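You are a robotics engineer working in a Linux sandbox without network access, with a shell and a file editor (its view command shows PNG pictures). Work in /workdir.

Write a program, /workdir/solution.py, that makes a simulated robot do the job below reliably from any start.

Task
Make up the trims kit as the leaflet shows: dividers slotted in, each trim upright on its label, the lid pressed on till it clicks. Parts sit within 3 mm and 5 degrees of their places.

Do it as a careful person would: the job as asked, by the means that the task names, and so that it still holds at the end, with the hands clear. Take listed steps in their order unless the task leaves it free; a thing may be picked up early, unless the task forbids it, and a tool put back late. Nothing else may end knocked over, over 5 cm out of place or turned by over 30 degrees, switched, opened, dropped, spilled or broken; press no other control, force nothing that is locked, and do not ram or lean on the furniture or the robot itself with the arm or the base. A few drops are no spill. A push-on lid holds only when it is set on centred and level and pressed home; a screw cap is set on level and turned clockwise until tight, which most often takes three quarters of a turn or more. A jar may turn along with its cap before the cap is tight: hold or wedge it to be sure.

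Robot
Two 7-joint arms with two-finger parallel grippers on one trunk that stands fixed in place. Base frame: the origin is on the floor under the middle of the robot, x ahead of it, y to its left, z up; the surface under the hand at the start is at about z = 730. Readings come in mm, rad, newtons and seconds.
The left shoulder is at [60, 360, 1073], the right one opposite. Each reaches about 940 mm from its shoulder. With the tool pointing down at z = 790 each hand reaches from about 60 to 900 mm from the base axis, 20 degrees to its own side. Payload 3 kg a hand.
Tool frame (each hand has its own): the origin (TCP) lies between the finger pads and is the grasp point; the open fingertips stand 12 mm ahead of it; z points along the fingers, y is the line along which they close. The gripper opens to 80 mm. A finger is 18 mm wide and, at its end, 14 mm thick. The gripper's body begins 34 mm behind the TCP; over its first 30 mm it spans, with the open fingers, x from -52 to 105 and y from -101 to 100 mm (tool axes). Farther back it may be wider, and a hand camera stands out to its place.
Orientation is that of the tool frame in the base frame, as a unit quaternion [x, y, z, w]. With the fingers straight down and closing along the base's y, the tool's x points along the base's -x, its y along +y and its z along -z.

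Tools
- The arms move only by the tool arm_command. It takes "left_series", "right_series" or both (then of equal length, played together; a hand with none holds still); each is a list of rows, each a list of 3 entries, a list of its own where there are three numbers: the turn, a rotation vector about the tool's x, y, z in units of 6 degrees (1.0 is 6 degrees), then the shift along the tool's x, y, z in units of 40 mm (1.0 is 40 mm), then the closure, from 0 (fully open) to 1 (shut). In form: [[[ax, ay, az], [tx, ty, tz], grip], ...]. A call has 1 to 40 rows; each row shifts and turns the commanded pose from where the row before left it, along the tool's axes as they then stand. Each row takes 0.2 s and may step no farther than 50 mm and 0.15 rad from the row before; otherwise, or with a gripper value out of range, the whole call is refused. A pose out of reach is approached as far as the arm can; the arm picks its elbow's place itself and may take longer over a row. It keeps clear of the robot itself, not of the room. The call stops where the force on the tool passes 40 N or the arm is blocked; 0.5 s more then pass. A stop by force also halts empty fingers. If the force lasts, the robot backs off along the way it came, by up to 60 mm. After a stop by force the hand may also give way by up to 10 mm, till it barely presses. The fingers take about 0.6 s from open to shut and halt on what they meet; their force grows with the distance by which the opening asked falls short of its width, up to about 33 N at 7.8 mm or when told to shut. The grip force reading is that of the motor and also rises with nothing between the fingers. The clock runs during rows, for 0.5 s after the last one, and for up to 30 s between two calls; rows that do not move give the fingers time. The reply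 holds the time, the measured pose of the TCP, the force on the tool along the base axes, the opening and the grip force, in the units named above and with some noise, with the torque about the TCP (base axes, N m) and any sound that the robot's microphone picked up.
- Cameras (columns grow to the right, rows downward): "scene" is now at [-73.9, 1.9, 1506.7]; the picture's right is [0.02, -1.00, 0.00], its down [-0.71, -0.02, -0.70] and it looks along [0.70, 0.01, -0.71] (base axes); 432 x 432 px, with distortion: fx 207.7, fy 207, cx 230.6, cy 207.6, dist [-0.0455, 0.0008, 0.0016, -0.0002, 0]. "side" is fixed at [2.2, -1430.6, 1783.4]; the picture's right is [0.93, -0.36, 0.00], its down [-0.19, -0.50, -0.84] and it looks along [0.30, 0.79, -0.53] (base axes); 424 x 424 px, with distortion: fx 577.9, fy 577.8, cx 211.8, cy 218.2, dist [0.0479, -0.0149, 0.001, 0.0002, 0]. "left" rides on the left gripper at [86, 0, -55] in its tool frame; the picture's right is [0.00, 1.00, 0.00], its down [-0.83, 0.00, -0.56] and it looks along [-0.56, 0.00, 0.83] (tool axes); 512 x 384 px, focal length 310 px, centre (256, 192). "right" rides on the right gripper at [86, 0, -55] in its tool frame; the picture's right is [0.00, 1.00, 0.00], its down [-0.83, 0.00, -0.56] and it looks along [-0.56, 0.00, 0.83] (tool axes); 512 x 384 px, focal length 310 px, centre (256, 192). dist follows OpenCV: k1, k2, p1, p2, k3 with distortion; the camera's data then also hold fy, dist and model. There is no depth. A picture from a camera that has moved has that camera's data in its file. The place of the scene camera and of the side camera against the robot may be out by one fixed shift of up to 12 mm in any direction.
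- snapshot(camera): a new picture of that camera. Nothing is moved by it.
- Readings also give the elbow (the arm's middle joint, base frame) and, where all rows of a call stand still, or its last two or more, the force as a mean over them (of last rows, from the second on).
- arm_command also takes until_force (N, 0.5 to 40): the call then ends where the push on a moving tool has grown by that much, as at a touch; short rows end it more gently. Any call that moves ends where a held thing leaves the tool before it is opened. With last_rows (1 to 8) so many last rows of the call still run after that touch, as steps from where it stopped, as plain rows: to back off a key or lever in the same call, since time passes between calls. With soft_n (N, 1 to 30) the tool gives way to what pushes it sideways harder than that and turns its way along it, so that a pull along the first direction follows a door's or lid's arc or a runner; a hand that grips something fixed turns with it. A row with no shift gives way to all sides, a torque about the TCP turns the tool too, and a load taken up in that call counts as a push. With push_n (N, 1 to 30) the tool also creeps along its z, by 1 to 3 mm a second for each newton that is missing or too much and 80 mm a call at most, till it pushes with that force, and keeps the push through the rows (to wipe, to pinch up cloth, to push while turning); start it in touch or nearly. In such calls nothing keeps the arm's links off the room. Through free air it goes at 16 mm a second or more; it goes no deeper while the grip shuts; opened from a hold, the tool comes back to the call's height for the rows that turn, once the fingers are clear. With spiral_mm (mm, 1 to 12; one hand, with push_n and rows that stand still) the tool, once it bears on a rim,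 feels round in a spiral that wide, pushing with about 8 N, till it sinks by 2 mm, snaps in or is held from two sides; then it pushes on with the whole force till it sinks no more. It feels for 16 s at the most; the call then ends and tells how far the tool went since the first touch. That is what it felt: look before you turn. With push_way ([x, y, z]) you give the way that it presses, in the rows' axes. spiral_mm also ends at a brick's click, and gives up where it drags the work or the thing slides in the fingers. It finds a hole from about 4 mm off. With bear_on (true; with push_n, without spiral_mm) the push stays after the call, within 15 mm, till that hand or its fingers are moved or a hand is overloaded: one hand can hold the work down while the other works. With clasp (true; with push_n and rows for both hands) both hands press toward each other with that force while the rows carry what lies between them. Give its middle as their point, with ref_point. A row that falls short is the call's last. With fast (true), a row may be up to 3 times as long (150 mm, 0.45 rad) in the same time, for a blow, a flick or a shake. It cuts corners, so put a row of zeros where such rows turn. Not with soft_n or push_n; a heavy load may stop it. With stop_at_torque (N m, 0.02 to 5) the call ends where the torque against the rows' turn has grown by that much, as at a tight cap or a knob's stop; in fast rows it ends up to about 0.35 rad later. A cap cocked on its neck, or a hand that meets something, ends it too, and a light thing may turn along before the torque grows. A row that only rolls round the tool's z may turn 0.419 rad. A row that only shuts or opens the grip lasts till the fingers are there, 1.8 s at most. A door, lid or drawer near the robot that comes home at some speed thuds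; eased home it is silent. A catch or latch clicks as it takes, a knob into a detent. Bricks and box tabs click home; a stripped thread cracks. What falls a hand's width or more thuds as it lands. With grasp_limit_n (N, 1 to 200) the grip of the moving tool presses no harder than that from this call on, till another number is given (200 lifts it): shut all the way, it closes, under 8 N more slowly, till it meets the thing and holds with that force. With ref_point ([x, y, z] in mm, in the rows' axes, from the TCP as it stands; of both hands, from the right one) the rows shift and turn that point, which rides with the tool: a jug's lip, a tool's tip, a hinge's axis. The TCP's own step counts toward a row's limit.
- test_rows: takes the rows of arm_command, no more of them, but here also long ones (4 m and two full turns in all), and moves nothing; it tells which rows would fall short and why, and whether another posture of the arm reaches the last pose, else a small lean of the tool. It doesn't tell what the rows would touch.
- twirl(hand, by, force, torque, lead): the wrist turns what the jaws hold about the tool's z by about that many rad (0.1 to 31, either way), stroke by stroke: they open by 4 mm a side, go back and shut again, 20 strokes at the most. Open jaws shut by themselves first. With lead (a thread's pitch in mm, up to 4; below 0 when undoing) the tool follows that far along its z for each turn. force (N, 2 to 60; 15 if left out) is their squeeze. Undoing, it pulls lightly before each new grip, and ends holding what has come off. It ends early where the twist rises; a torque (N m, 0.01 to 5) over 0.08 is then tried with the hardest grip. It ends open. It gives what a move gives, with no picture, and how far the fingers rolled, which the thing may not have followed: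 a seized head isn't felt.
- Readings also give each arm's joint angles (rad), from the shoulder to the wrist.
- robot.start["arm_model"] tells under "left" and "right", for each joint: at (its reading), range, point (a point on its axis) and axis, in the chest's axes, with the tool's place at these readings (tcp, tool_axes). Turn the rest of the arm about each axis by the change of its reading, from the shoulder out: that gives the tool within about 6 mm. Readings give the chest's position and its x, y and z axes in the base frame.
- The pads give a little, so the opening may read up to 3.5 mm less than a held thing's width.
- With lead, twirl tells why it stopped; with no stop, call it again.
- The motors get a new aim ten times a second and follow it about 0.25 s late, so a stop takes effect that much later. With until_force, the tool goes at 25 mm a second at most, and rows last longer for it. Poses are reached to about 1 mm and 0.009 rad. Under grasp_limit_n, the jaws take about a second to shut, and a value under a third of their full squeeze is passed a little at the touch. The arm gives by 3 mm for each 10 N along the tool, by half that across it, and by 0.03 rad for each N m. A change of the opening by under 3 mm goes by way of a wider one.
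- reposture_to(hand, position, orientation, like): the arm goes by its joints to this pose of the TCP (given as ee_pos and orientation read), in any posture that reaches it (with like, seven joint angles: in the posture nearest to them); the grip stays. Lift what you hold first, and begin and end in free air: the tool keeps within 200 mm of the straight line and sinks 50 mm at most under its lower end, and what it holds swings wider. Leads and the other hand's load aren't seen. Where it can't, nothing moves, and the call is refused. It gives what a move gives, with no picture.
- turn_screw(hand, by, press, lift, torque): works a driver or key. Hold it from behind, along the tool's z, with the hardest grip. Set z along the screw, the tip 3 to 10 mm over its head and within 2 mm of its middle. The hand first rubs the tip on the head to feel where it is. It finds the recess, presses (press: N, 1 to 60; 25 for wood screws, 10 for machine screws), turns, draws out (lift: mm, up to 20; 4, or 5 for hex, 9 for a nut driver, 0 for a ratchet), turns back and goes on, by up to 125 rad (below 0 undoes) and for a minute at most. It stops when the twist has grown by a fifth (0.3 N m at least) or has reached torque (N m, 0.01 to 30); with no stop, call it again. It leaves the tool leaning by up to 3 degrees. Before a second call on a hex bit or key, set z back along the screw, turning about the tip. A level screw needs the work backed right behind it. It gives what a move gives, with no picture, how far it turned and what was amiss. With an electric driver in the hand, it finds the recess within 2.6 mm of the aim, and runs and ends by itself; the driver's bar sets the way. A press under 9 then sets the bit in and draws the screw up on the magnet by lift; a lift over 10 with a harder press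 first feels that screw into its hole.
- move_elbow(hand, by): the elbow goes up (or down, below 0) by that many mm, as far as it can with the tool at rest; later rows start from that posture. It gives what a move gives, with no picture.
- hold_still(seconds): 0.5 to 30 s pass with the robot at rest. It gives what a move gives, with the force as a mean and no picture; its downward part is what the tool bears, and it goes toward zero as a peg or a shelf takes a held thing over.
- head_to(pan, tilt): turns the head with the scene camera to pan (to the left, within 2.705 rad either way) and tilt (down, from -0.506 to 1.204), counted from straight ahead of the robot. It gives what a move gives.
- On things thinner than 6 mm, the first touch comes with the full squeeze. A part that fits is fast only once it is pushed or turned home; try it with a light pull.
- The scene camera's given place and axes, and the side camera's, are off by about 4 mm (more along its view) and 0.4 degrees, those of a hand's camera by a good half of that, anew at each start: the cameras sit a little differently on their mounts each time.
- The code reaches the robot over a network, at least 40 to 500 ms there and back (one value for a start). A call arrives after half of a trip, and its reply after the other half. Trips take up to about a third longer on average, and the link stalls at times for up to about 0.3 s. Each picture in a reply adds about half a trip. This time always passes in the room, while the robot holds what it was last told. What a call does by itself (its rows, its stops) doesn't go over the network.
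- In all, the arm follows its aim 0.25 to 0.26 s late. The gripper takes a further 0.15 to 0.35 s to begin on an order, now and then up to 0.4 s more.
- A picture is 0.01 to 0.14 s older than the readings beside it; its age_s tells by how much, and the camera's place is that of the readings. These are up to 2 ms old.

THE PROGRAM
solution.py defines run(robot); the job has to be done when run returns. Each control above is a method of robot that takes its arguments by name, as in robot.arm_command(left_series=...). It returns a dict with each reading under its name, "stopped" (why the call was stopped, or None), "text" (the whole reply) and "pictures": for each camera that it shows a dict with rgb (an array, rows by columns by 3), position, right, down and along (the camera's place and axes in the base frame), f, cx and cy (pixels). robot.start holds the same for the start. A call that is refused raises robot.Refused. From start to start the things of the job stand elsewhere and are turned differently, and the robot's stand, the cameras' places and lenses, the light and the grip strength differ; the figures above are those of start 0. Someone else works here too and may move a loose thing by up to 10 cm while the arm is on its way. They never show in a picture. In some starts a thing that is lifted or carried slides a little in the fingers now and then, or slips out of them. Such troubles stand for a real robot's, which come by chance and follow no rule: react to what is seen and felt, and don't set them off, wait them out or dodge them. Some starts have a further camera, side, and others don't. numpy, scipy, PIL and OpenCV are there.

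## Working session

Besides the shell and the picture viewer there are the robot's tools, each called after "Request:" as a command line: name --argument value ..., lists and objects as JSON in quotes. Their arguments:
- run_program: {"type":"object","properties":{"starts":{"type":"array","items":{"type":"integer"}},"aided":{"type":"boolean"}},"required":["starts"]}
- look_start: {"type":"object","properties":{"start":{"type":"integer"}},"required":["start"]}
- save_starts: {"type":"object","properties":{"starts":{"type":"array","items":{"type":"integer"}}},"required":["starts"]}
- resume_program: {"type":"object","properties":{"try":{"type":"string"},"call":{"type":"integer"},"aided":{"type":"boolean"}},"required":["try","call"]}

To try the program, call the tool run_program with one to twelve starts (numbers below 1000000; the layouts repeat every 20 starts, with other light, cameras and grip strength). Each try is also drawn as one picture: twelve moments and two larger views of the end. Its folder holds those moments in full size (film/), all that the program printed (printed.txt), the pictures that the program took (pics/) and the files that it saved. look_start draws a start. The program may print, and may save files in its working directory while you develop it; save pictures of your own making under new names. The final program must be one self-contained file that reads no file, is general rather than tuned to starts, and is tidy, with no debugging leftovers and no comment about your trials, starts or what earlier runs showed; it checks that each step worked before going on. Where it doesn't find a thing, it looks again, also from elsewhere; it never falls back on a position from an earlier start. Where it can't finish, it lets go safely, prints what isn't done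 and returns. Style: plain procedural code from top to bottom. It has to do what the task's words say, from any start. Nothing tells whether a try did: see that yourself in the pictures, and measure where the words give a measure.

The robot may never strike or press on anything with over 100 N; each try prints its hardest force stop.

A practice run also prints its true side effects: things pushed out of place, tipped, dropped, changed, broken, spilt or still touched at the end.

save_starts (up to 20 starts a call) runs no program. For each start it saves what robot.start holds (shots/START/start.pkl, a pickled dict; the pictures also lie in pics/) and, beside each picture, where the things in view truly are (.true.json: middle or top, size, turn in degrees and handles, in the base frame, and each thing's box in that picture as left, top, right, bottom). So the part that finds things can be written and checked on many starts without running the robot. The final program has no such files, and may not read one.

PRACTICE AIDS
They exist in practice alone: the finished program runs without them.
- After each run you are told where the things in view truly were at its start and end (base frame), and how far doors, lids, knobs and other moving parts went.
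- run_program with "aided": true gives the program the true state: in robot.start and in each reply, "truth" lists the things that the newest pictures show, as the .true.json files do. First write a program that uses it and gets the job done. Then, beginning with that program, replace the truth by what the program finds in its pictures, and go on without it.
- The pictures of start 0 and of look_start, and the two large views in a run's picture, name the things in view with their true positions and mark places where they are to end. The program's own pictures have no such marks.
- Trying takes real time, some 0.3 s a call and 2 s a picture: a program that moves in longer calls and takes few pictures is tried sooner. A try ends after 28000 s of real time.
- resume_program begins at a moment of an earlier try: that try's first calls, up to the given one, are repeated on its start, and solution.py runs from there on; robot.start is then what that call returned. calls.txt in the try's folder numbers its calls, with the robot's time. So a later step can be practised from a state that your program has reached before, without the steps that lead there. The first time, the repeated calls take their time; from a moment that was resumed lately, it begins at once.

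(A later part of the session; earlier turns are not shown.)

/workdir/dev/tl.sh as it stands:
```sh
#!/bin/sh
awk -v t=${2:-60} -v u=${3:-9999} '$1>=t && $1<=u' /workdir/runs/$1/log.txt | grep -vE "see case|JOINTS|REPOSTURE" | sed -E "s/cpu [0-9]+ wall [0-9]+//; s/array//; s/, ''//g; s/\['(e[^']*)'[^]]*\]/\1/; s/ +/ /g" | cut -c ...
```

Request:
run_program --starts '[141,150,152,154,157,160,163,164,166,168]' --aided true

```text
start 141: the program ran to its end; ended at 319 s after 163 calls; force stops 0; side effects: none; picture: runs/045_start141/film.png
truly, at the start (base frame, mm): trims case middle [678.0, -40.0, 756.0], turned -90.0 degrees; long divider middle [608.0, -355.0, 758.0], turned -90.0 degrees; short divider middle [641.0, -295.0, 758.0], turned -90.0 degrees; short divider middle [671.0, -415.0, 758.0], turned -90.0 degrees; short divider middle [701.0, -295.0, 758.0], turned -90.0 degrees; small white spool middle [477.0, -11.0, 749.0], turned 143.0 degrees; small red spool middle [900.0, 219.0, 744.0], turned 96.0 degrees; small blue spool middle [455.0, 289.0, 749.0], turned -62.0 degrees; needle tube middle [813.0, -42.0, 749.0], turned 152.0 degrees; elastic roll middle [729.0, 438.0, 745.0], turned -57.0 degrees; size label roll middle [793.0, 96.0, 745.0], turned 112.0 degrees; orange button pot middle [690.0, 196.0, 756.0], turned 93.0 degrees; press stud tin middle [549.0, -106.0, 744.0], turned 76.0 degrees; trims case lid middle [801.0, -355.0, 752.0], turned -90.0 degrees; small pink spool middle [609.0, 284.0, 757.0], turned -87.0 degrees; trims kit parts board middle [733.0, -355.0, 740.0], turned -90.0 degrees
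truly, at the end (base frame, mm): trims case middle [678.0, -43.0, 756.0], turned -90.0 degrees; long divider middle [678.0, -43.0, 756.0], turned -90.0 degrees; short divider middle [653.0, -228.0, 753.0], turned -53.0 degrees; short divider middle [671.0, -415.0, 758.0], turned -90.0 degrees; short divider middle [703.0, -295.0, 758.0], turned -90.0 degrees; small white spool middle [477.0, -11.0, 749.0], turned 143.0 degrees; small red spool middle [900.0, 219.0, 744.0], turned 96.0 degrees; small blue spool middle [455.0, 289.0, 749.0], turned -62.0 degrees; needle tube middle [813.0, -42.0, 749.0], turned 152.0 degrees; elastic roll middle [729.0, 438.0, 745.0], turned -57.0 degrees; size label roll middle [793.0, 96.0, 745.0], turned 112.0 degrees; orange button pot middle [690.0, 196.0, 756.0], turned 93.0 degrees; press stud tin middle [549.0, -106.0, 744.0], turned 76.0 degrees; trims case lid middle [801.0, -355.0, 752.0], turned -90.0 degrees; small pink spool middle [609.0, 284.0, 757.0], turned -87.0 degrees; purple button pot middle [681.0, 355.0, 756.0], turned -87.0 degrees

start 150: the program ran to its end; ended at 668 s after 373 calls; force stops 1, the hardest at 40 N; side effects: none; picture: runs/045_start150/film.png
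truly, at the start (base frame, mm): trims case middle [531.0, 1.0, 756.0], turned -19.0 degrees; long divider middle [558.0, -305.0, 758.0], turned -90.0 degrees; short divider middle [591.0, -245.0, 758.0], turned -90.0 degrees; short divider middle [621.0, -365.0, 758.0], turned -90.0 degrees; short divider middle [651.0, -245.0, 758.0], turned -90.0 degrees; small white spool middle [580.0, 512.0, 749.0], turned -173.0 degrees; small red spool middle [779.0, 395.0, 757.0], turned -101.0 degrees; small blue spool middle [785.0, 327.0, 757.0], turned -16.0 degrees; needle tube middle [471.0, 402.0, 749.0], turned 39.0 degrees; elastic roll middle [749.0, 267.0, 753.0], turned 113.0 degrees; size label roll middle [715.0, -87.0, 745.0], turned 164.0 degrees; orange button pot middle [417.0, 234.0, 748.0], turned 89.0 degrees; press stud tin middle [592.0, 239.0, 752.0], turned -122.0 degrees; trims case lid middle [794.0, -430.0, 749.0], turned -107.0 degrees; small pink spool middle [578.0, 359.0, 757.0], turned -90.0 degrees; purple button pot middle [653.0, 427.0, 756.0], turned -90.0 degrees
truly, at the end (base frame, mm): trims case middle [532.0, 8.0, 756.0], turned -19.0 degrees; long divider middle [533.0, 8.0, 756.0], turned -19.0 degrees; short divider middle [475.0, 28.0, 756.0], turned 71.0 degrees; short divider middle [533.0, 8.0, 756.0], turned 71.0 degrees; short divider middle [590.0, -11.0, 756.0], turned -110.0 degrees; small white spool middle [580.0, 512.0, 749.0], turned -173.0 degrees; small red spool middle [779.0, 395.0, 757.0], turned -101.0 degrees; small blue spool middle [785.0, 327.0, 757.0], turned -16.0 degrees; needle tube middle [471.0, 402.0, 749.0], turned 39.0 degrees; elastic roll middle [749.0, 267.0, 753.0], turned 113.0 degrees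; size label roll middle [715.0, -87.0, 745.0], turned 164.0 degrees; orange button pot middle [417.0, 234.0, 748.0], turned 89.0 degrees; press stud tin middle [592.0, 239.0, 752.0], turned -122.0 degrees; trims case lid middle [532.0, 8.0, 789.0], turned -19.0 degrees; small pink spool middle [578.0, 359.0, 757.0], turned -90.0 degrees; purple button pot middle [653.0, 427.0, 756.0], turned -90.0 degrees

start 152: the program ran to its end; ended at 677 s after 335 calls; force stops 0; side effects: none; picture: runs/045_start152/film.png
truly, at the start (base frame, mm): trims case middle [714.0, -157.0, 756.0], turned 79.0 degrees; long divider middle [608.0, -455.0, 758.0], turned -90.0 degrees; short divider middle [641.0, -395.0, 758.0], turned -90.0 degrees; short divider middle [671.0, -515.0, 758.0], turned -90.0 degrees; short divider middle [701.0, -395.0, 758.0], turned -90.0 degrees; small white spool middle [468.0, 194.0, 749.0], turned 76.0 degrees; small red spool middle [519.0, 82.0, 749.0], turned -18.0 degrees; small blue spool middle [705.0, 122.0, 757.0], turned -46.0 degrees; needle tube middle [594.0, -45.0, 749.0], turned -177.0 degrees; elastic roll middle [840.0, -4.0, 745.0], turned -83.0 degrees; size label roll middle [459.0, 53.0, 745.0], turned -141.0 degrees; orange button pot middle [570.0, 356.0, 748.0], turned 4.0 degrees; press stud tin middle [863.0, 208.0, 752.0], turned 128.0 degrees; trims case lid middle [801.0, -455.0, 752.0], turned -90.0 degrees; small pink spool middle [628.0, 209.0, 757.0], turned -90.0 degrees; purple button pot middle [703.0, 277.0, 756.0], turned -90.0 degrees
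truly, at the end (base frame, mm): trims case middle [711.0, -159.0, 756.0], turned 80.0 degrees; long divider middle [712.0, -160.0, 756.0], turned 81.0 degrees; short divider middle [702.0, -219.0, 756.0], turned 170.0 degrees; short divider middle [711.0, -159.0, 756.0], turned -10.0 degrees; short divider middle [722.0, -100.0, 756.0], turned -10.0 degrees; small white spool middle [468.0, 194.0, 749.0], turned 76.0 degrees; small red spool middle [519.0, 82.0, 749.0], turned -18.0 degrees; small blue spool middle [705.0, 122.0, 757.0], turned -46.0 degrees; needle tube middle [594.0, -45.0, 749.0], turned -177.0 degrees; elastic roll middle [840.0, -4.0, 745.0], turned -83.0 degrees; size label roll middle [459.0, 53.0, 745.0], turned -141.0 degrees; orange button pot middle [570.0, 356.0, 748.0], turned 4.0 degrees; press stud tin middle [863.0, 208.0, 752.0], turned 128.0 degrees; trims case lid middle [711.0, -159.0, 789.0], turned -100.0 degrees; trims kit parts board middle [735.0, -455.0, 740.0], turned -90.0 degrees; purple button pot middle [703.0, 277.0, 756.0], turned -90.0 degrees

start 154: the program ran to its end; ended at 601 s after 313 calls; force stops 0; side effects: none; picture: runs/045_start154/film.png
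truly, at the start (base frame, mm): trims case middle [724.0, 82.0, 756.0], turned 37.0 degrees; long divider middle [612.0, -295.0, 758.0], turned -90.0 degrees; short divider middle [646.0, -235.0, 758.0], turned -90.0 degrees; short divider middle [675.0, -355.0, 758.0], turned -90.0 degrees; short divider middle [706.0, -236.0, 758.0], turned -90.0 degrees; small white spool middle [877.0, 304.0, 757.0], turned 137.0 degrees; small red spool middle [521.0, 204.0, 749.0], turned -125.0 degrees; small blue spool middle [807.0, 362.0, 757.0], turned -55.0 degrees; needle tube middle [590.0, 572.0, 749.0], turned -3.0 degrees; elastic roll middle [453.0, 259.0, 745.0], turned -11.0 degrees; size label roll middle [497.0, 33.0, 745.0], turned -41.0 degrees; orange button pot middle [398.0, 298.0, 748.0], turned 91.0 degrees; press stud tin middle [716.0, 312.0, 752.0], turned -14.0 degrees; trims case lid middle [805.0, -297.0, 752.0], turned -90.0 degrees; small pink spool middle [628.0, 409.0, 757.0], turned -90.0 degrees; purple button pot middle [703.0, 477.0, 756.0], turned -90.0 degrees
truly, at the end (base frame, mm): trims case middle [649.0, 25.0, 756.0], turned 37.0 degrees; long divider middle [649.0, 24.0, 756.0], turned -143.0 degrees; short divider middle [601.0, -12.0, 756.0], turned -53.0 degrees; short divider middle [650.0, 24.0, 756.0], turned -53.0 degrees; short divider middle [698.0, 61.0, 756.0], turned 127.0 degrees; small white spool middle [877.0, 304.0, 757.0], turned 137.0 degrees; small red spool middle [521.0, 204.0, 749.0], turned -125.0 degrees; small blue spool middle [807.0, 362.0, 757.0], turned -55.0 degrees; needle tube middle [590.0, 572.0, 749.0], turned -3.0 degrees; elastic roll middle [453.0, 259.0, 745.0], turned -11.0 degrees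; size label roll middle [497.0, 33.0, 745.0], turned -41.0 degrees; orange button pot middle [398.0, 298.0, 748.0], turned 91.0 degrees; press stud tin middle [716.0, 312.0, 752.0], turned -14.0 degrees; trims case lid middle [649.0, 25.0, 789.0], turned -143.0 degrees; blue jersey middle [492.0, -740.0, 752.0]; small pink spool middle [628.0, 409.0, 757.0], turned -90.0 degrees

start 157: the program crashed; ended at 296 s after 150 calls; force stops 0; side effects: trims short0 is still touched; picture: runs/045_start157/film.png
truly, at the start (base frame, mm): trims case middle [636.0, -81.0, 756.0], turned -91.0 degrees; long divider middle [558.0, -405.0, 758.0], turned -90.0 degrees; short divider middle [591.0, -345.0, 758.0], turned -90.0 degrees; short divider middle [621.0, -465.0, 758.0], turned -90.0 degrees; short divider middle [651.0, -345.0, 758.0], turned -90.0 degrees; small white spool middle [501.0, 57.0, 749.0], turned -127.0 degrees; small red spool middle [464.0, 283.0, 749.0], turned -121.0 degrees; small blue spool middle [767.0, 314.0, 757.0], turned -157.0 degrees; needle tube middle [792.0, -10.0, 749.0], turned -26.0 degrees; elastic roll middle [477.0, 172.0, 745.0], turned -72.0 degrees; size label roll middle [431.0, 110.0, 745.0], turned -69.0 degrees; orange button pot middle [754.0, 116.0, 756.0], turned 112.0 degrees; press stud tin middle [793.0, 207.0, 752.0], turned 163.0 degrees; trims case lid middle [800.0, -472.0, 750.0], turned 79.0 degrees; small pink spool middle [570.0, 289.0, 757.0], turned -93.0 degrees; trims kit parts board middle [673.0, 250.0, 734.0], turned -93.0 degrees
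truly, at the end (base frame, mm): trims case middle [636.0, -79.0, 756.0], turned -91.0 degrees; long divider middle [635.0, -78.0, 756.0], turned 89.0 degrees; short divider middle [647.0, -75.0, 792.0], turned -25.0 degrees; short divider middle [621.0, -465.0, 758.0], turned -90.0 degrees; short divider middle [651.0, -345.0, 758.0], turned -90.0 degrees; small white spool middle [501.0, 57.0, 749.0], turned -127.0 degrees; small red spool middle [464.0, 283.0, 749.0], turned -121.0 degrees; small blue spool middle [767.0, 314.0, 757.0], turned -157.0 degrees; elastic roll middle [477.0, 172.0, 745.0], turned -72.0 degrees; size label roll middle [431.0, 110.0, 745.0], turned -69.0 degrees; orange button pot middle [754.0, 116.0, 756.0], turned 112.0 degrees; press stud tin middle [793.0, 207.0, 752.0], turned 163.0 degrees; trims case lid middle [800.0, -472.0, 750.0], turned 79.0 degrees; trims kit leaflet middle [933.0, -90.0, 863.0], turned -90.0 degrees; trims kit parts board middle [673.0, 250.0, 734.0], turned -93.0 degrees; small pink spool middle [570.0, 289.0, 757.0], turned -93.0 degrees
Traceback (most recent call last):
  File "solution.py", line 2030, in run
    if not persist(job, slot_divider, d) or job.faults:
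           ~~~~~~~^^^^^^^^^^^^^^^^^^^^^^
  File "solution.py", line 1833, in persist
    if step(job, thing):
       ~~~~^^^^^^^^^^^^
  File "solution.py", line 1892, in w
    try: r = fn(*a, **k)
             ~~^^^^^^^^^
  File "solution.py", line 1573, in slot_divider
    p, R = hover_over_case(job, lambda: poses_to_set(job, x, 0, CASE_FLOOR + 20, yaw))
           ~~~~~~~~~~~~~~~^^^^^^^^^^^^^^^^^^^^^^^^^^^^^^^^^^^^^^^^^^^^^^^^^^^^^^^^^^^^
  File "solution.py", line 1281, in hover_over_case
    travel(job, load.hand, np.r_[p[:2], RIM + 12 - lowest], R)
    ~~~~~~^^^^^^^^^^^^^^^^^^^^^^^^^^^^^^^^^^^^^^^^^^^^^^^^^^^^
  File "solution.py", line 1892, in w
    try: r = fn(*a, **k)
             ~~^^^^^^^^^
  File "solution.py", line 830, in travel
    play(job, {hand: up + across + down})
    ~~~~^^^^^^^^^^^^^^^^^^^^^^^^^^^^^^^^^
  File "solution.py", line 2021, in play
    raise RuntimeError('emulated slip failed')
RuntimeError: emulated slip failed

start 160: the program ran to its end; ended at 766 s after 337 calls; force stops 0; side effects: none; picture: runs/045_start160/film.png
truly, at the start (base frame, mm): trims case middle [682.0, 22.0, 756.0], turned -103.0 degrees; long divider middle [558.0, -305.0, 758.0], turned -90.0 degrees; short divider middle [591.0, -245.0, 758.0], turned -90.0 degrees; short divider middle [621.0, -365.0, 758.0], turned -90.0 degrees; short divider middle [651.0, -245.0, 758.0], turned -90.0 degrees; small white spool middle [693.0, 528.0, 749.0], turned -12.0 degrees; small red spool middle [424.0, 357.0, 749.0], turned 51.0 degrees; small blue spool middle [527.0, 153.0, 749.0], turned -123.0 degrees; needle tube middle [796.0, 424.0, 757.0], turned -8.0 degrees; elastic roll middle [588.0, 302.0, 753.0], turned 144.0 degrees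; size label roll middle [611.0, 240.0, 753.0], turned -127.0 degrees; orange button pot middle [457.0, 44.0, 748.0], turned -124.0 degrees; press stud tin middle [465.0, 183.0, 744.0], turned -36.0 degrees; trims case lid middle [751.0, -305.0, 752.0], turned -90.0 degrees; small pink spool middle [578.0, 359.0, 757.0], turned -90.0 degrees; purple button pot middle [653.0, 427.0, 756.0], turned -90.0 degrees
truly, at the end (base frame, mm): trims case middle [613.0, 30.0, 756.0], turned -94.0 degrees; long divider middle [613.0, 30.0, 756.0], turned -94.0 degrees; short divider middle [617.0, 91.0, 756.0], turned -4.0 degrees; short divider middle [613.0, 31.0, 756.0], turned -4.0 degrees; short divider middle [609.0, -31.0, 756.0], turned 176.0 degrees; small white spool middle [693.0, 528.0, 749.0], turned -12.0 degrees; small red spool middle [424.0, 357.0, 749.0], turned 51.0 degrees; small blue spool middle [527.0, 153.0, 749.0], turned -123.0 degrees; needle tube middle [796.0, 424.0, 757.0], turned -8.0 degrees; elastic roll middle [588.0, 302.0, 753.0], turned 144.0 degrees; size label roll middle [611.0, 240.0, 753.0], turned -127.0 degrees; orange button pot middle [457.0, 44.0, 748.0], turned -124.0 degrees; press stud tin middle [465.0, 183.0, 744.0], turned -36.0 degrees; trims case lid middle [613.0, 30.0, 789.0], turned -94.0 degrees; small pink spool middle [578.0, 359.0, 757.0], turned -90.0 degrees; purple button pot middle [653.0, 427.0, 756.0], turned -90.0 degrees

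start 163: the program ran to its end; ended at 574 s after 321 calls; force stops 0; side effects: none; picture: runs/045_start163/film.png
truly, at the start (base frame, mm): trims case middle [711.0, -88.0, 756.0], turned -174.0 degrees; long divider middle [608.0, -355.0, 758.0], turned -90.0 degrees; short divider middle [641.0, -295.0, 758.0], turned -90.0 degrees; short divider middle [671.0, -415.0, 758.0], turned -90.0 degrees; short divider middle [701.0, -295.0, 758.0], turned -90.0 degrees; small white spool middle [821.0, 293.0, 757.0], turned -7.0 degrees; small red spool middle [440.0, 339.0, 749.0], turned -109.0 degrees; small blue spool middle [804.0, 77.0, 749.0], turned -90.0 degrees; needle tube middle [768.0, 182.0, 757.0], turned 168.0 degrees; elastic roll middle [897.0, 250.0, 745.0], turned -47.0 degrees; size label roll middle [618.0, 461.0, 745.0], turned 63.0 degrees; orange button pot middle [495.0, 172.0, 748.0], turned -166.0 degrees; press stud tin middle [563.0, 94.0, 744.0], turned 115.0 degrees; trims case lid middle [801.0, -355.0, 752.0], turned -90.0 degrees; small pink spool middle [628.0, 309.0, 757.0], turned -90.0 degrees; trims kit parts board middle [733.0, 275.0, 734.0], turned -90.0 degrees
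truly, at the end (base frame, mm): trims case middle [680.0, -111.0, 756.0], turned -174.0 degrees; long divider middle [680.0, -110.0, 756.0], turned 6.0 degrees; short divider middle [741.0, -103.0, 756.0], turned -84.0 degrees; short divider middle [680.0, -110.0, 756.0], turned -83.0 degrees; short divider middle [620.0, -117.0, 756.0], turned 96.0 degrees; small white spool middle [821.0, 293.0, 757.0], turned -7.0 degrees; small red spool middle [440.0, 339.0, 749.0], turned -109.0 degrees; small blue spool middle [804.0, 77.0, 749.0], turned -90.0 degrees; needle tube middle [768.0, 182.0, 757.0], turned 168.0 degrees; elastic roll middle [897.0, 250.0, 745.0], turned -47.0 degrees; size label roll middle [618.0, 461.0, 745.0], turned 63.0 degrees; orange button pot middle [495.0, 172.0, 748.0], turned -166.0 degrees; press stud tin middle [563.0, 94.0, 744.0], turned 115.0 degrees; trims case lid middle [680.0, -111.0, 789.0], turned -174.0 degrees; small pink spool middle [628.0, 309.0, 757.0], turned -90.0 degrees; purple button pot middle [703.0, 377.0, 756.0], turned -90.0 degrees

start 164: the program ran to its end; ended at 742 s after 332 calls; force stops 0; side effects: none; picture: runs/045_start164/film.png
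truly, at the start (base frame, mm): trims case middle [481.0, -253.0, 756.0], turned 4.0 degrees; long divider middle [558.0, -505.0, 758.0], turned -90.0 degrees; short divider middle [591.0, -445.0, 758.0], turned -90.0 degrees; short divider middle [621.0, -565.0, 758.0], turned -90.0 degrees; short divider middle [651.0, -445.0, 758.0], turned -90.0 degrees; small white spool middle [746.0, 14.0, 757.0], turned -90.0 degrees; small red spool middle [788.0, 18.0, 757.0], turned -179.0 degrees; small blue spool middle [725.0, 188.0, 757.0], turned -105.0 degrees; needle tube middle [653.0, 46.0, 757.0], turned -11.0 degrees; elastic roll middle [493.0, -108.0, 745.0], turned 132.0 degrees; size label roll middle [464.0, 33.0, 745.0], turned -121.0 degrees; orange button pot middle [481.0, 165.0, 748.0], turned 110.0 degrees; press stud tin middle [507.0, 300.0, 744.0], turned 132.0 degrees; trims case lid middle [751.0, -505.0, 752.0], turned -90.0 degrees; purple button pot middle [653.0, 227.0, 756.0], turned -90.0 degrees; small pink spool middle [578.0, 159.0, 757.0], turned -90.0 degrees
truly, at the end (base frame, mm): trims case middle [480.0, -255.0, 756.0], turned 2.0 degrees; long divider middle [481.0, -256.0, 756.0], turned -178.0 degrees; short divider middle [420.0, -258.0, 756.0], turned -87.0 degrees; short divider middle [480.0, -255.0, 756.0], turned 92.0 degrees; short divider middle [541.0, -253.0, 756.0], turned 93.0 degrees; small white spool middle [746.0, 14.0, 757.0], turned -90.0 degrees; small red spool middle [788.0, 18.0, 757.0], turned -179.0 degrees; small blue spool middle [725.0, 188.0, 757.0], turned -105.0 degrees; needle tube middle [653.0, 46.0, 757.0], turned -11.0 degrees; elastic roll middle [493.0, -108.0, 745.0], turned 132.0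 degrees; size label roll middle [464.0, 33.0, 745.0], turned -121.0 degrees; orange button pot middle [481.0, 165.0, 748.0], turned 110.0 degrees; press stud tin middle [507.0, 300.0, 744.0], turned 132.0 degrees; trims case lid middle [480.0, -255.0, 789.0], turned -177.0 degrees; trims kit parts board middle [683.0, -505.0, 740.0], turned -90.0 degrees; purple button pot middle [653.0, 227.0, 756.0], turned -90.0 degrees

start 166: the program ran to its end; ended at 680 s after 376 calls; force stops 0; side effects: none; picture: runs/045_start166/film.png
truly, at the start (base frame, mm): trims case middle [428.0, -88.0, 756.0], turned -10.0 degrees; long divider middle [558.0, -405.0, 758.0], turned -90.0 degrees; short divider middle [591.0, -345.0, 758.0], turned -90.0 degrees; short divider middle [621.0, -465.0, 758.0], turned -90.0 degrees; short divider middle [651.0, -345.0, 758.0], turned -90.0 degrees; small white spool middle [450.0, 228.0, 749.0], turned 79.0 degrees; small red spool middle [601.0, 422.0, 749.0], turned 109.0 degrees; small blue spool middle [421.0, 124.0, 749.0], turned 103.0 degrees; needle tube middle [481.0, 33.0, 749.0], turned 2.0 degrees; elastic roll middle [526.0, 285.0, 750.0], turned -20.0 degrees; size label roll middle [821.0, 195.0, 753.0], turned -67.0 degrees; orange button pot middle [733.0, 375.0, 752.0], turned 86.0 degrees; press stud tin middle [764.0, 104.0, 752.0], turned 135.0 degrees; trims case lid middle [817.0, -437.0, 752.0], turned -20.0 degrees; small pink spool middle [578.0, 259.0, 757.0], turned -90.0 degrees; purple button pot middle [653.0, 327.0, 756.0], turned -90.0 degrees
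truly, at the end (base frame, mm): trims case middle [418.0, -45.0, 756.0], turned -11.0 degrees; long divider middle [418.0, -46.0, 756.0], turned -11.0 degrees; short divider middle [358.0, -34.0, 756.0], turned 79.0 degrees; short divider middle [417.0, -46.0, 756.0], turned -101.0 degrees; short divider middle [478.0, -57.0, 756.0], turned -101.0 degrees; small white spool middle [450.0, 228.0, 749.0], turned 79.0 degrees; small red spool middle [601.0, 422.0, 749.0], turned 109.0 degrees; small blue spool middle [421.0, 124.0, 749.0], turned 103.0 degrees; needle tube middle [481.0, 33.0, 749.0], turned 2.0 degrees; elastic roll middle [526.0, 285.0, 750.0], turned -20.0 degrees; size label roll middle [821.0, 195.0, 753.0], turned -67.0 degrees; orange button pot middle [733.0, 375.0, 752.0], turned 86.0 degrees; press stud tin middle [764.0, 104.0, 752.0], turned 135.0 degrees; trims case lid middle [418.0, -45.0, 789.0], turned -11.0 degrees; purple button pot middle [653.0, 327.0, 756.0], turned -90.0 degrees; trims kit parts board middle [683.0, -405.0, 740.0], turned -90.0 degrees

start 168: the program ran to its end; ended at 597 s after 326 calls; force stops 1, the hardest at 40 N; side effects: none; picture: runs/045_start168/film.png
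truly, at the start (base frame, mm): trims case middle [638.0, -134.0, 756.0], turned -94.0 degrees; long divider middle [558.0, -455.0, 758.0], turned -90.0 degrees; short divider middle [591.0, -395.0, 758.0], turned -90.0 degrees; short divider middle [621.0, -515.0, 758.0], turned -90.0 degrees; short divider middle [651.0, -395.0, 758.0], turned -90.0 degrees; small white spool middle [450.0, -36.0, 749.0], turned -66.0 degrees; small red spool middle [548.0, 128.0, 757.0], turned 157.0 degrees; small blue spool middle [749.0, 116.0, 757.0], turned -76.0 degrees; needle tube middle [737.0, 355.0, 749.0], turned -150.0 degrees; elastic roll middle [428.0, 327.0, 745.0], turned 52.0 degrees; size label roll middle [785.0, -196.0, 745.0], turned -34.0 degrees; orange button pot middle [771.0, 178.0, 756.0], turned 65.0 degrees; press stud tin middle [479.0, -127.0, 744.0], turned -55.0 degrees; trims case lid middle [751.0, -455.0, 752.0], turned -90.0 degrees; small pink spool middle [562.0, 206.0, 757.0], turned -90.0 degrees; purple button pot middle [637.0, 273.0, 756.0], turned -90.0 degrees
truly, at the end (base frame, mm): trims case middle [632.0, -136.0, 756.0], turned -95.0 degrees; long divider middle [632.0, -136.0, 756.0], turned 85.0 degrees; short divider middle [638.0, -75.0, 756.0], turned -5.0 degrees; short divider middle [631.0, -135.0, 756.0], turned 175.0 degrees; short divider middle [626.0, -196.0, 756.0], turned -5.0 degrees; small white spool middle [450.0, -36.0, 749.0], turned -66.0 degrees; small red spool middle [548.0, 128.0, 757.0], turned 157.0 degrees; small blue spool middle [749.0, 116.0, 757.0], turned -76.0 degrees; needle tube middle [737.0, 355.0, 749.0], turned -150.0 degrees; elastic roll middle [428.0, 327.0, 745.0], turned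 52.0 degrees; size label roll middle [785.0, -196.0, 745.0], turned -34.0 degrees; orange button pot middle [771.0, 178.0, 756.0], turned 65.0 degrees; press stud tin middle [479.0, -127.0, 744.0], turned -55.0 degrees; trims case lid middle [632.0, -136.0, 789.0], turned -95.0 degrees; trims kit parts board middle [684.0, -455.0, 740.0], turned -90.0 degrees; purple button pot middle [637.0, 273.0, 756.0], turned -90.0 degrees
```

```bash
cd /workdir; ls; ls runs | tail -15; wc -l src/*; sh dev/tl.sh 045_start141 100 400 | cut -c1-220 | head -120
```

```text
__pycache__
backup
build.sh
dev
mont.py
pics
runs
shots
solution.py
src
start0
tools_list.py
v
044_start159
044_start161
044_start162
044_start165
044_start179
045_start141
045_start150
045_start152
045_start154
045_start157
045_start160
045_start163
045_start164
045_start166
045_start168
   167 src/1_motion.py
   182 src/2_vision.py
   385 src/3_models.py
   369 src/4_room.py
   211 src/5_handling.py
   557 src/6_job.py
    96 src/z_dev.py
  1967 total
 100 held long divider 2.7 [-0.4 -0. 15.2] pitch 0.1
 105 EMULATED SLIP row 5 of 17 [ 639.2 -213.7 834.6]
 106 PRINT the long divider slipped out of the fingers; trying again
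 106 SLOT_DIVIDER long divider 
 106 RETRIEVE long divider 
 119 dropped [20, 21, 22] 120 (([ 626.9, -283. , 779.6]), 'e0.87 t0.55 s1.67 tilt 11', 'ERR [-0.1 0. -0.4] tilt 11 yaw -91.0')
 119 dropped_in (([ 626.9, -283. , 779.6]), 'e0.87 t0.55 s1.67 tilt 11', 'ERR [-0.1 0. -0.4] tilt 11 yaw -91.0')
 119 plan 1456 ('right', ([ 627. , -272.5, 796.9]), 'lean 11 gap 17 cost 23', 'direct')
 137 held long divider 2.4 [13.7 -0. 14.7] pitch -0.1
 142 inhand 23 TRUE [ 0. -0.2 -0.4] tilt 1
 150 stop right [678.0, -28.9, 770.4] [-0.4, -0.4, 0.6] gap 2.4
 153 let go [678. -28.9 770.4] gap 2.4 -> 12.0 [-0.4, -0.4, 0.6]
 156 SLOT_DIVIDER short divider 
 156 plan 4 ('right', ([ 640.5, -308.6, 773. ]), 'lean 0 gap 17 cost 1')
 160 see short divider [24] True [ 641. -295.1 758. ] tilt 0 yaw 89.9 e0.67 t0.71 s0.58 ERR [ 0. -0.1 0. ] tilt 0 yaw -90.0
 160 plan 4 ('right', ([ 641. , -308.6, 773. ]), 'lean 0 gap 17 cost 1')
 170 held short divider 2.5 [-13.8 0. 14.5] pitch -0.1
 176 EMULATED SLIP row 8 of 22 [ 658.2 -198.1 835.9]
 177 PRINT the short divider slipped out of the fingers; trying again
 177 SLOT_DIVIDER short divider 
 177 RETRIEVE short divider 
 191 dropped [25, 26, 27] 120 (([ 653.2, -227.8, 752.4]), 'e1.07 t0.63 s2.06 tilt 47', 'ERR [ 0.2 0.2 -0.6] tilt 46 yaw -53.0')
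 191 dropped_in (([ 653.2, -227.8, 752.4]), 'e1.07 t0.63 s2.06 tilt 47', 'ERR [ 0.2 0.2 -0.6] tilt 46 yaw -53.0')
 191 plan 592 None
 191 DRAG_CLEAR short divider 
 191 SLIDE_CASE short divider 
 191 plan 24 ('right', ([611.4, -12.5, 789. ]), 'lean 0 gap 18 cost 9')
 202 plan 24 ('right', ([610.2, -13.6, 789. ]), 'lean 0 gap 18 cost 9')
 202 PRINT there is no free way to slide the case; trying again
 202 SLOT_DIVIDER short divider 
 202 RETRIEVE short divider 
 222 dropped [29, 30, 31] 120 (([ 653. , -228. , 752.8]), 'e1.03 t0.63 s2.06 tilt 47', 'ERR [-0. 0. -0.2] tilt 46 yaw -53.0')
 222 dropped_in (([ 653. , -228. , 752.8]), 'e1.03 t0.63 s2.06 tilt 47', 'ERR [-0. 0. -0.2] tilt 46 yaw -53.0')
 222 plan 592 None
 222 DRAG_CLEAR short divider 
 222 SLIDE_CASE short divider 
 222 plan 24 ('right', ([610.8, -12.6, 789. ]), 'lean 0 gap 18 cost 9')
 230 plan 24 ('right', ([610.2, -13.7, 789. ]), 'lean 0 gap 18 cost 9')
 230 PRINT there is no free way to slide the case; trying again
 230 SLOT_DIVIDER short divider 
 230 RETRIEVE short divider 
 247 dropped [33, 34, 35] 120 (([ 653.1, -227.8, 752.9]), 'e1.00 t0.63 s2.06 tilt 47', 'ERR [ 0.1 0.2 -0.1] tilt 46 yaw -53.0')
 247 dropped_in (([ 653.1, -227.8, 752.9]), 'e1.00 t0.63 s2.06 tilt 47', 'ERR [ 0.1 0.2 -0.1] tilt 46 yaw -53.0')
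 247 plan 592 None
 247 DRAG_CLEAR short divider 
 247 SLIDE_CASE short divider 
 247 plan 24 ('right', ([611.2, -12.6, 789. ]), 'lean 0 gap 18 cost 9')
 255 plan 24 ('right', ([610.5, -13.8, 789. ]), 'lean 0 gap 18 cost 9')
 255 PRINT there is no free way to slide the case; trying again
 255 SLOT_DIVIDER short divider 
 255 RETRIEVE short divider 
 272 dropped [37, 38, 39] 120 (([ 652.9, -227.8, 752.9]), 'e1.03 t0.63 s2.06 tilt 47', 'ERR [-0.1 0.2 -0.1] tilt 46 yaw -53.0')
 272 dropped_in (([ 652.9, -227.8, 752.9]), 'e1.03 t0.63 s2.06 tilt 47', 'ERR [-0.1 0.2 -0.1] tilt 46 yaw -53.0')
 272 plan 592 None
 272 DRAG_CLEAR short divider 
 272 SLIDE_CASE short divider 
 272 plan 24 ('right', ([610.8, -12.6, 789. ]), 'lean 0 gap 18 cost 9')
 281 plan 24 ('right', ([610.2, -13.2, 789. ]), 'lean 0 gap 18 cost 9')
 281 PRINT there is no free way to slide the case; trying again
 281 SLOT_DIVIDER short divider 
 281 RETRIEVE short divider 
 300 dropped [41, 42, 43] 120 (([ 653.1, -228. , 753. ]), 'e1.03 t0.63 s2.06 tilt 47', 'ERR [ 0.1 0. -0. ] tilt 46 yaw -53.0')
 300 dropped_in (([ 653.1, -228. , 753. ]), 'e1.03 t0.63 s2.06 tilt 47', 'ERR [ 0.1 0. -0. ] tilt 46 yaw -53.0')
 300 plan 592 None
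 300 DRAG_CLEAR short divider 
 300 SLIDE_CASE short divider 
 300 plan 24 ('right', ([611.3, -12.9, 789. ]), 'lean 0 gap 18 cost 9')
 309 plan 24 ('right', ([610.1, -13.4, 789. ]), 'lean 0 gap 18 cost 9')
 309 PRINT there is no free way to slide the case; trying again
 309 FAILED 1
 319 RESULT BAD [(444.3, 0, 'blue spool'), (398.3, 0, 'elastic roll'), (337.4, 0, 'case lid')] tilt 90
```

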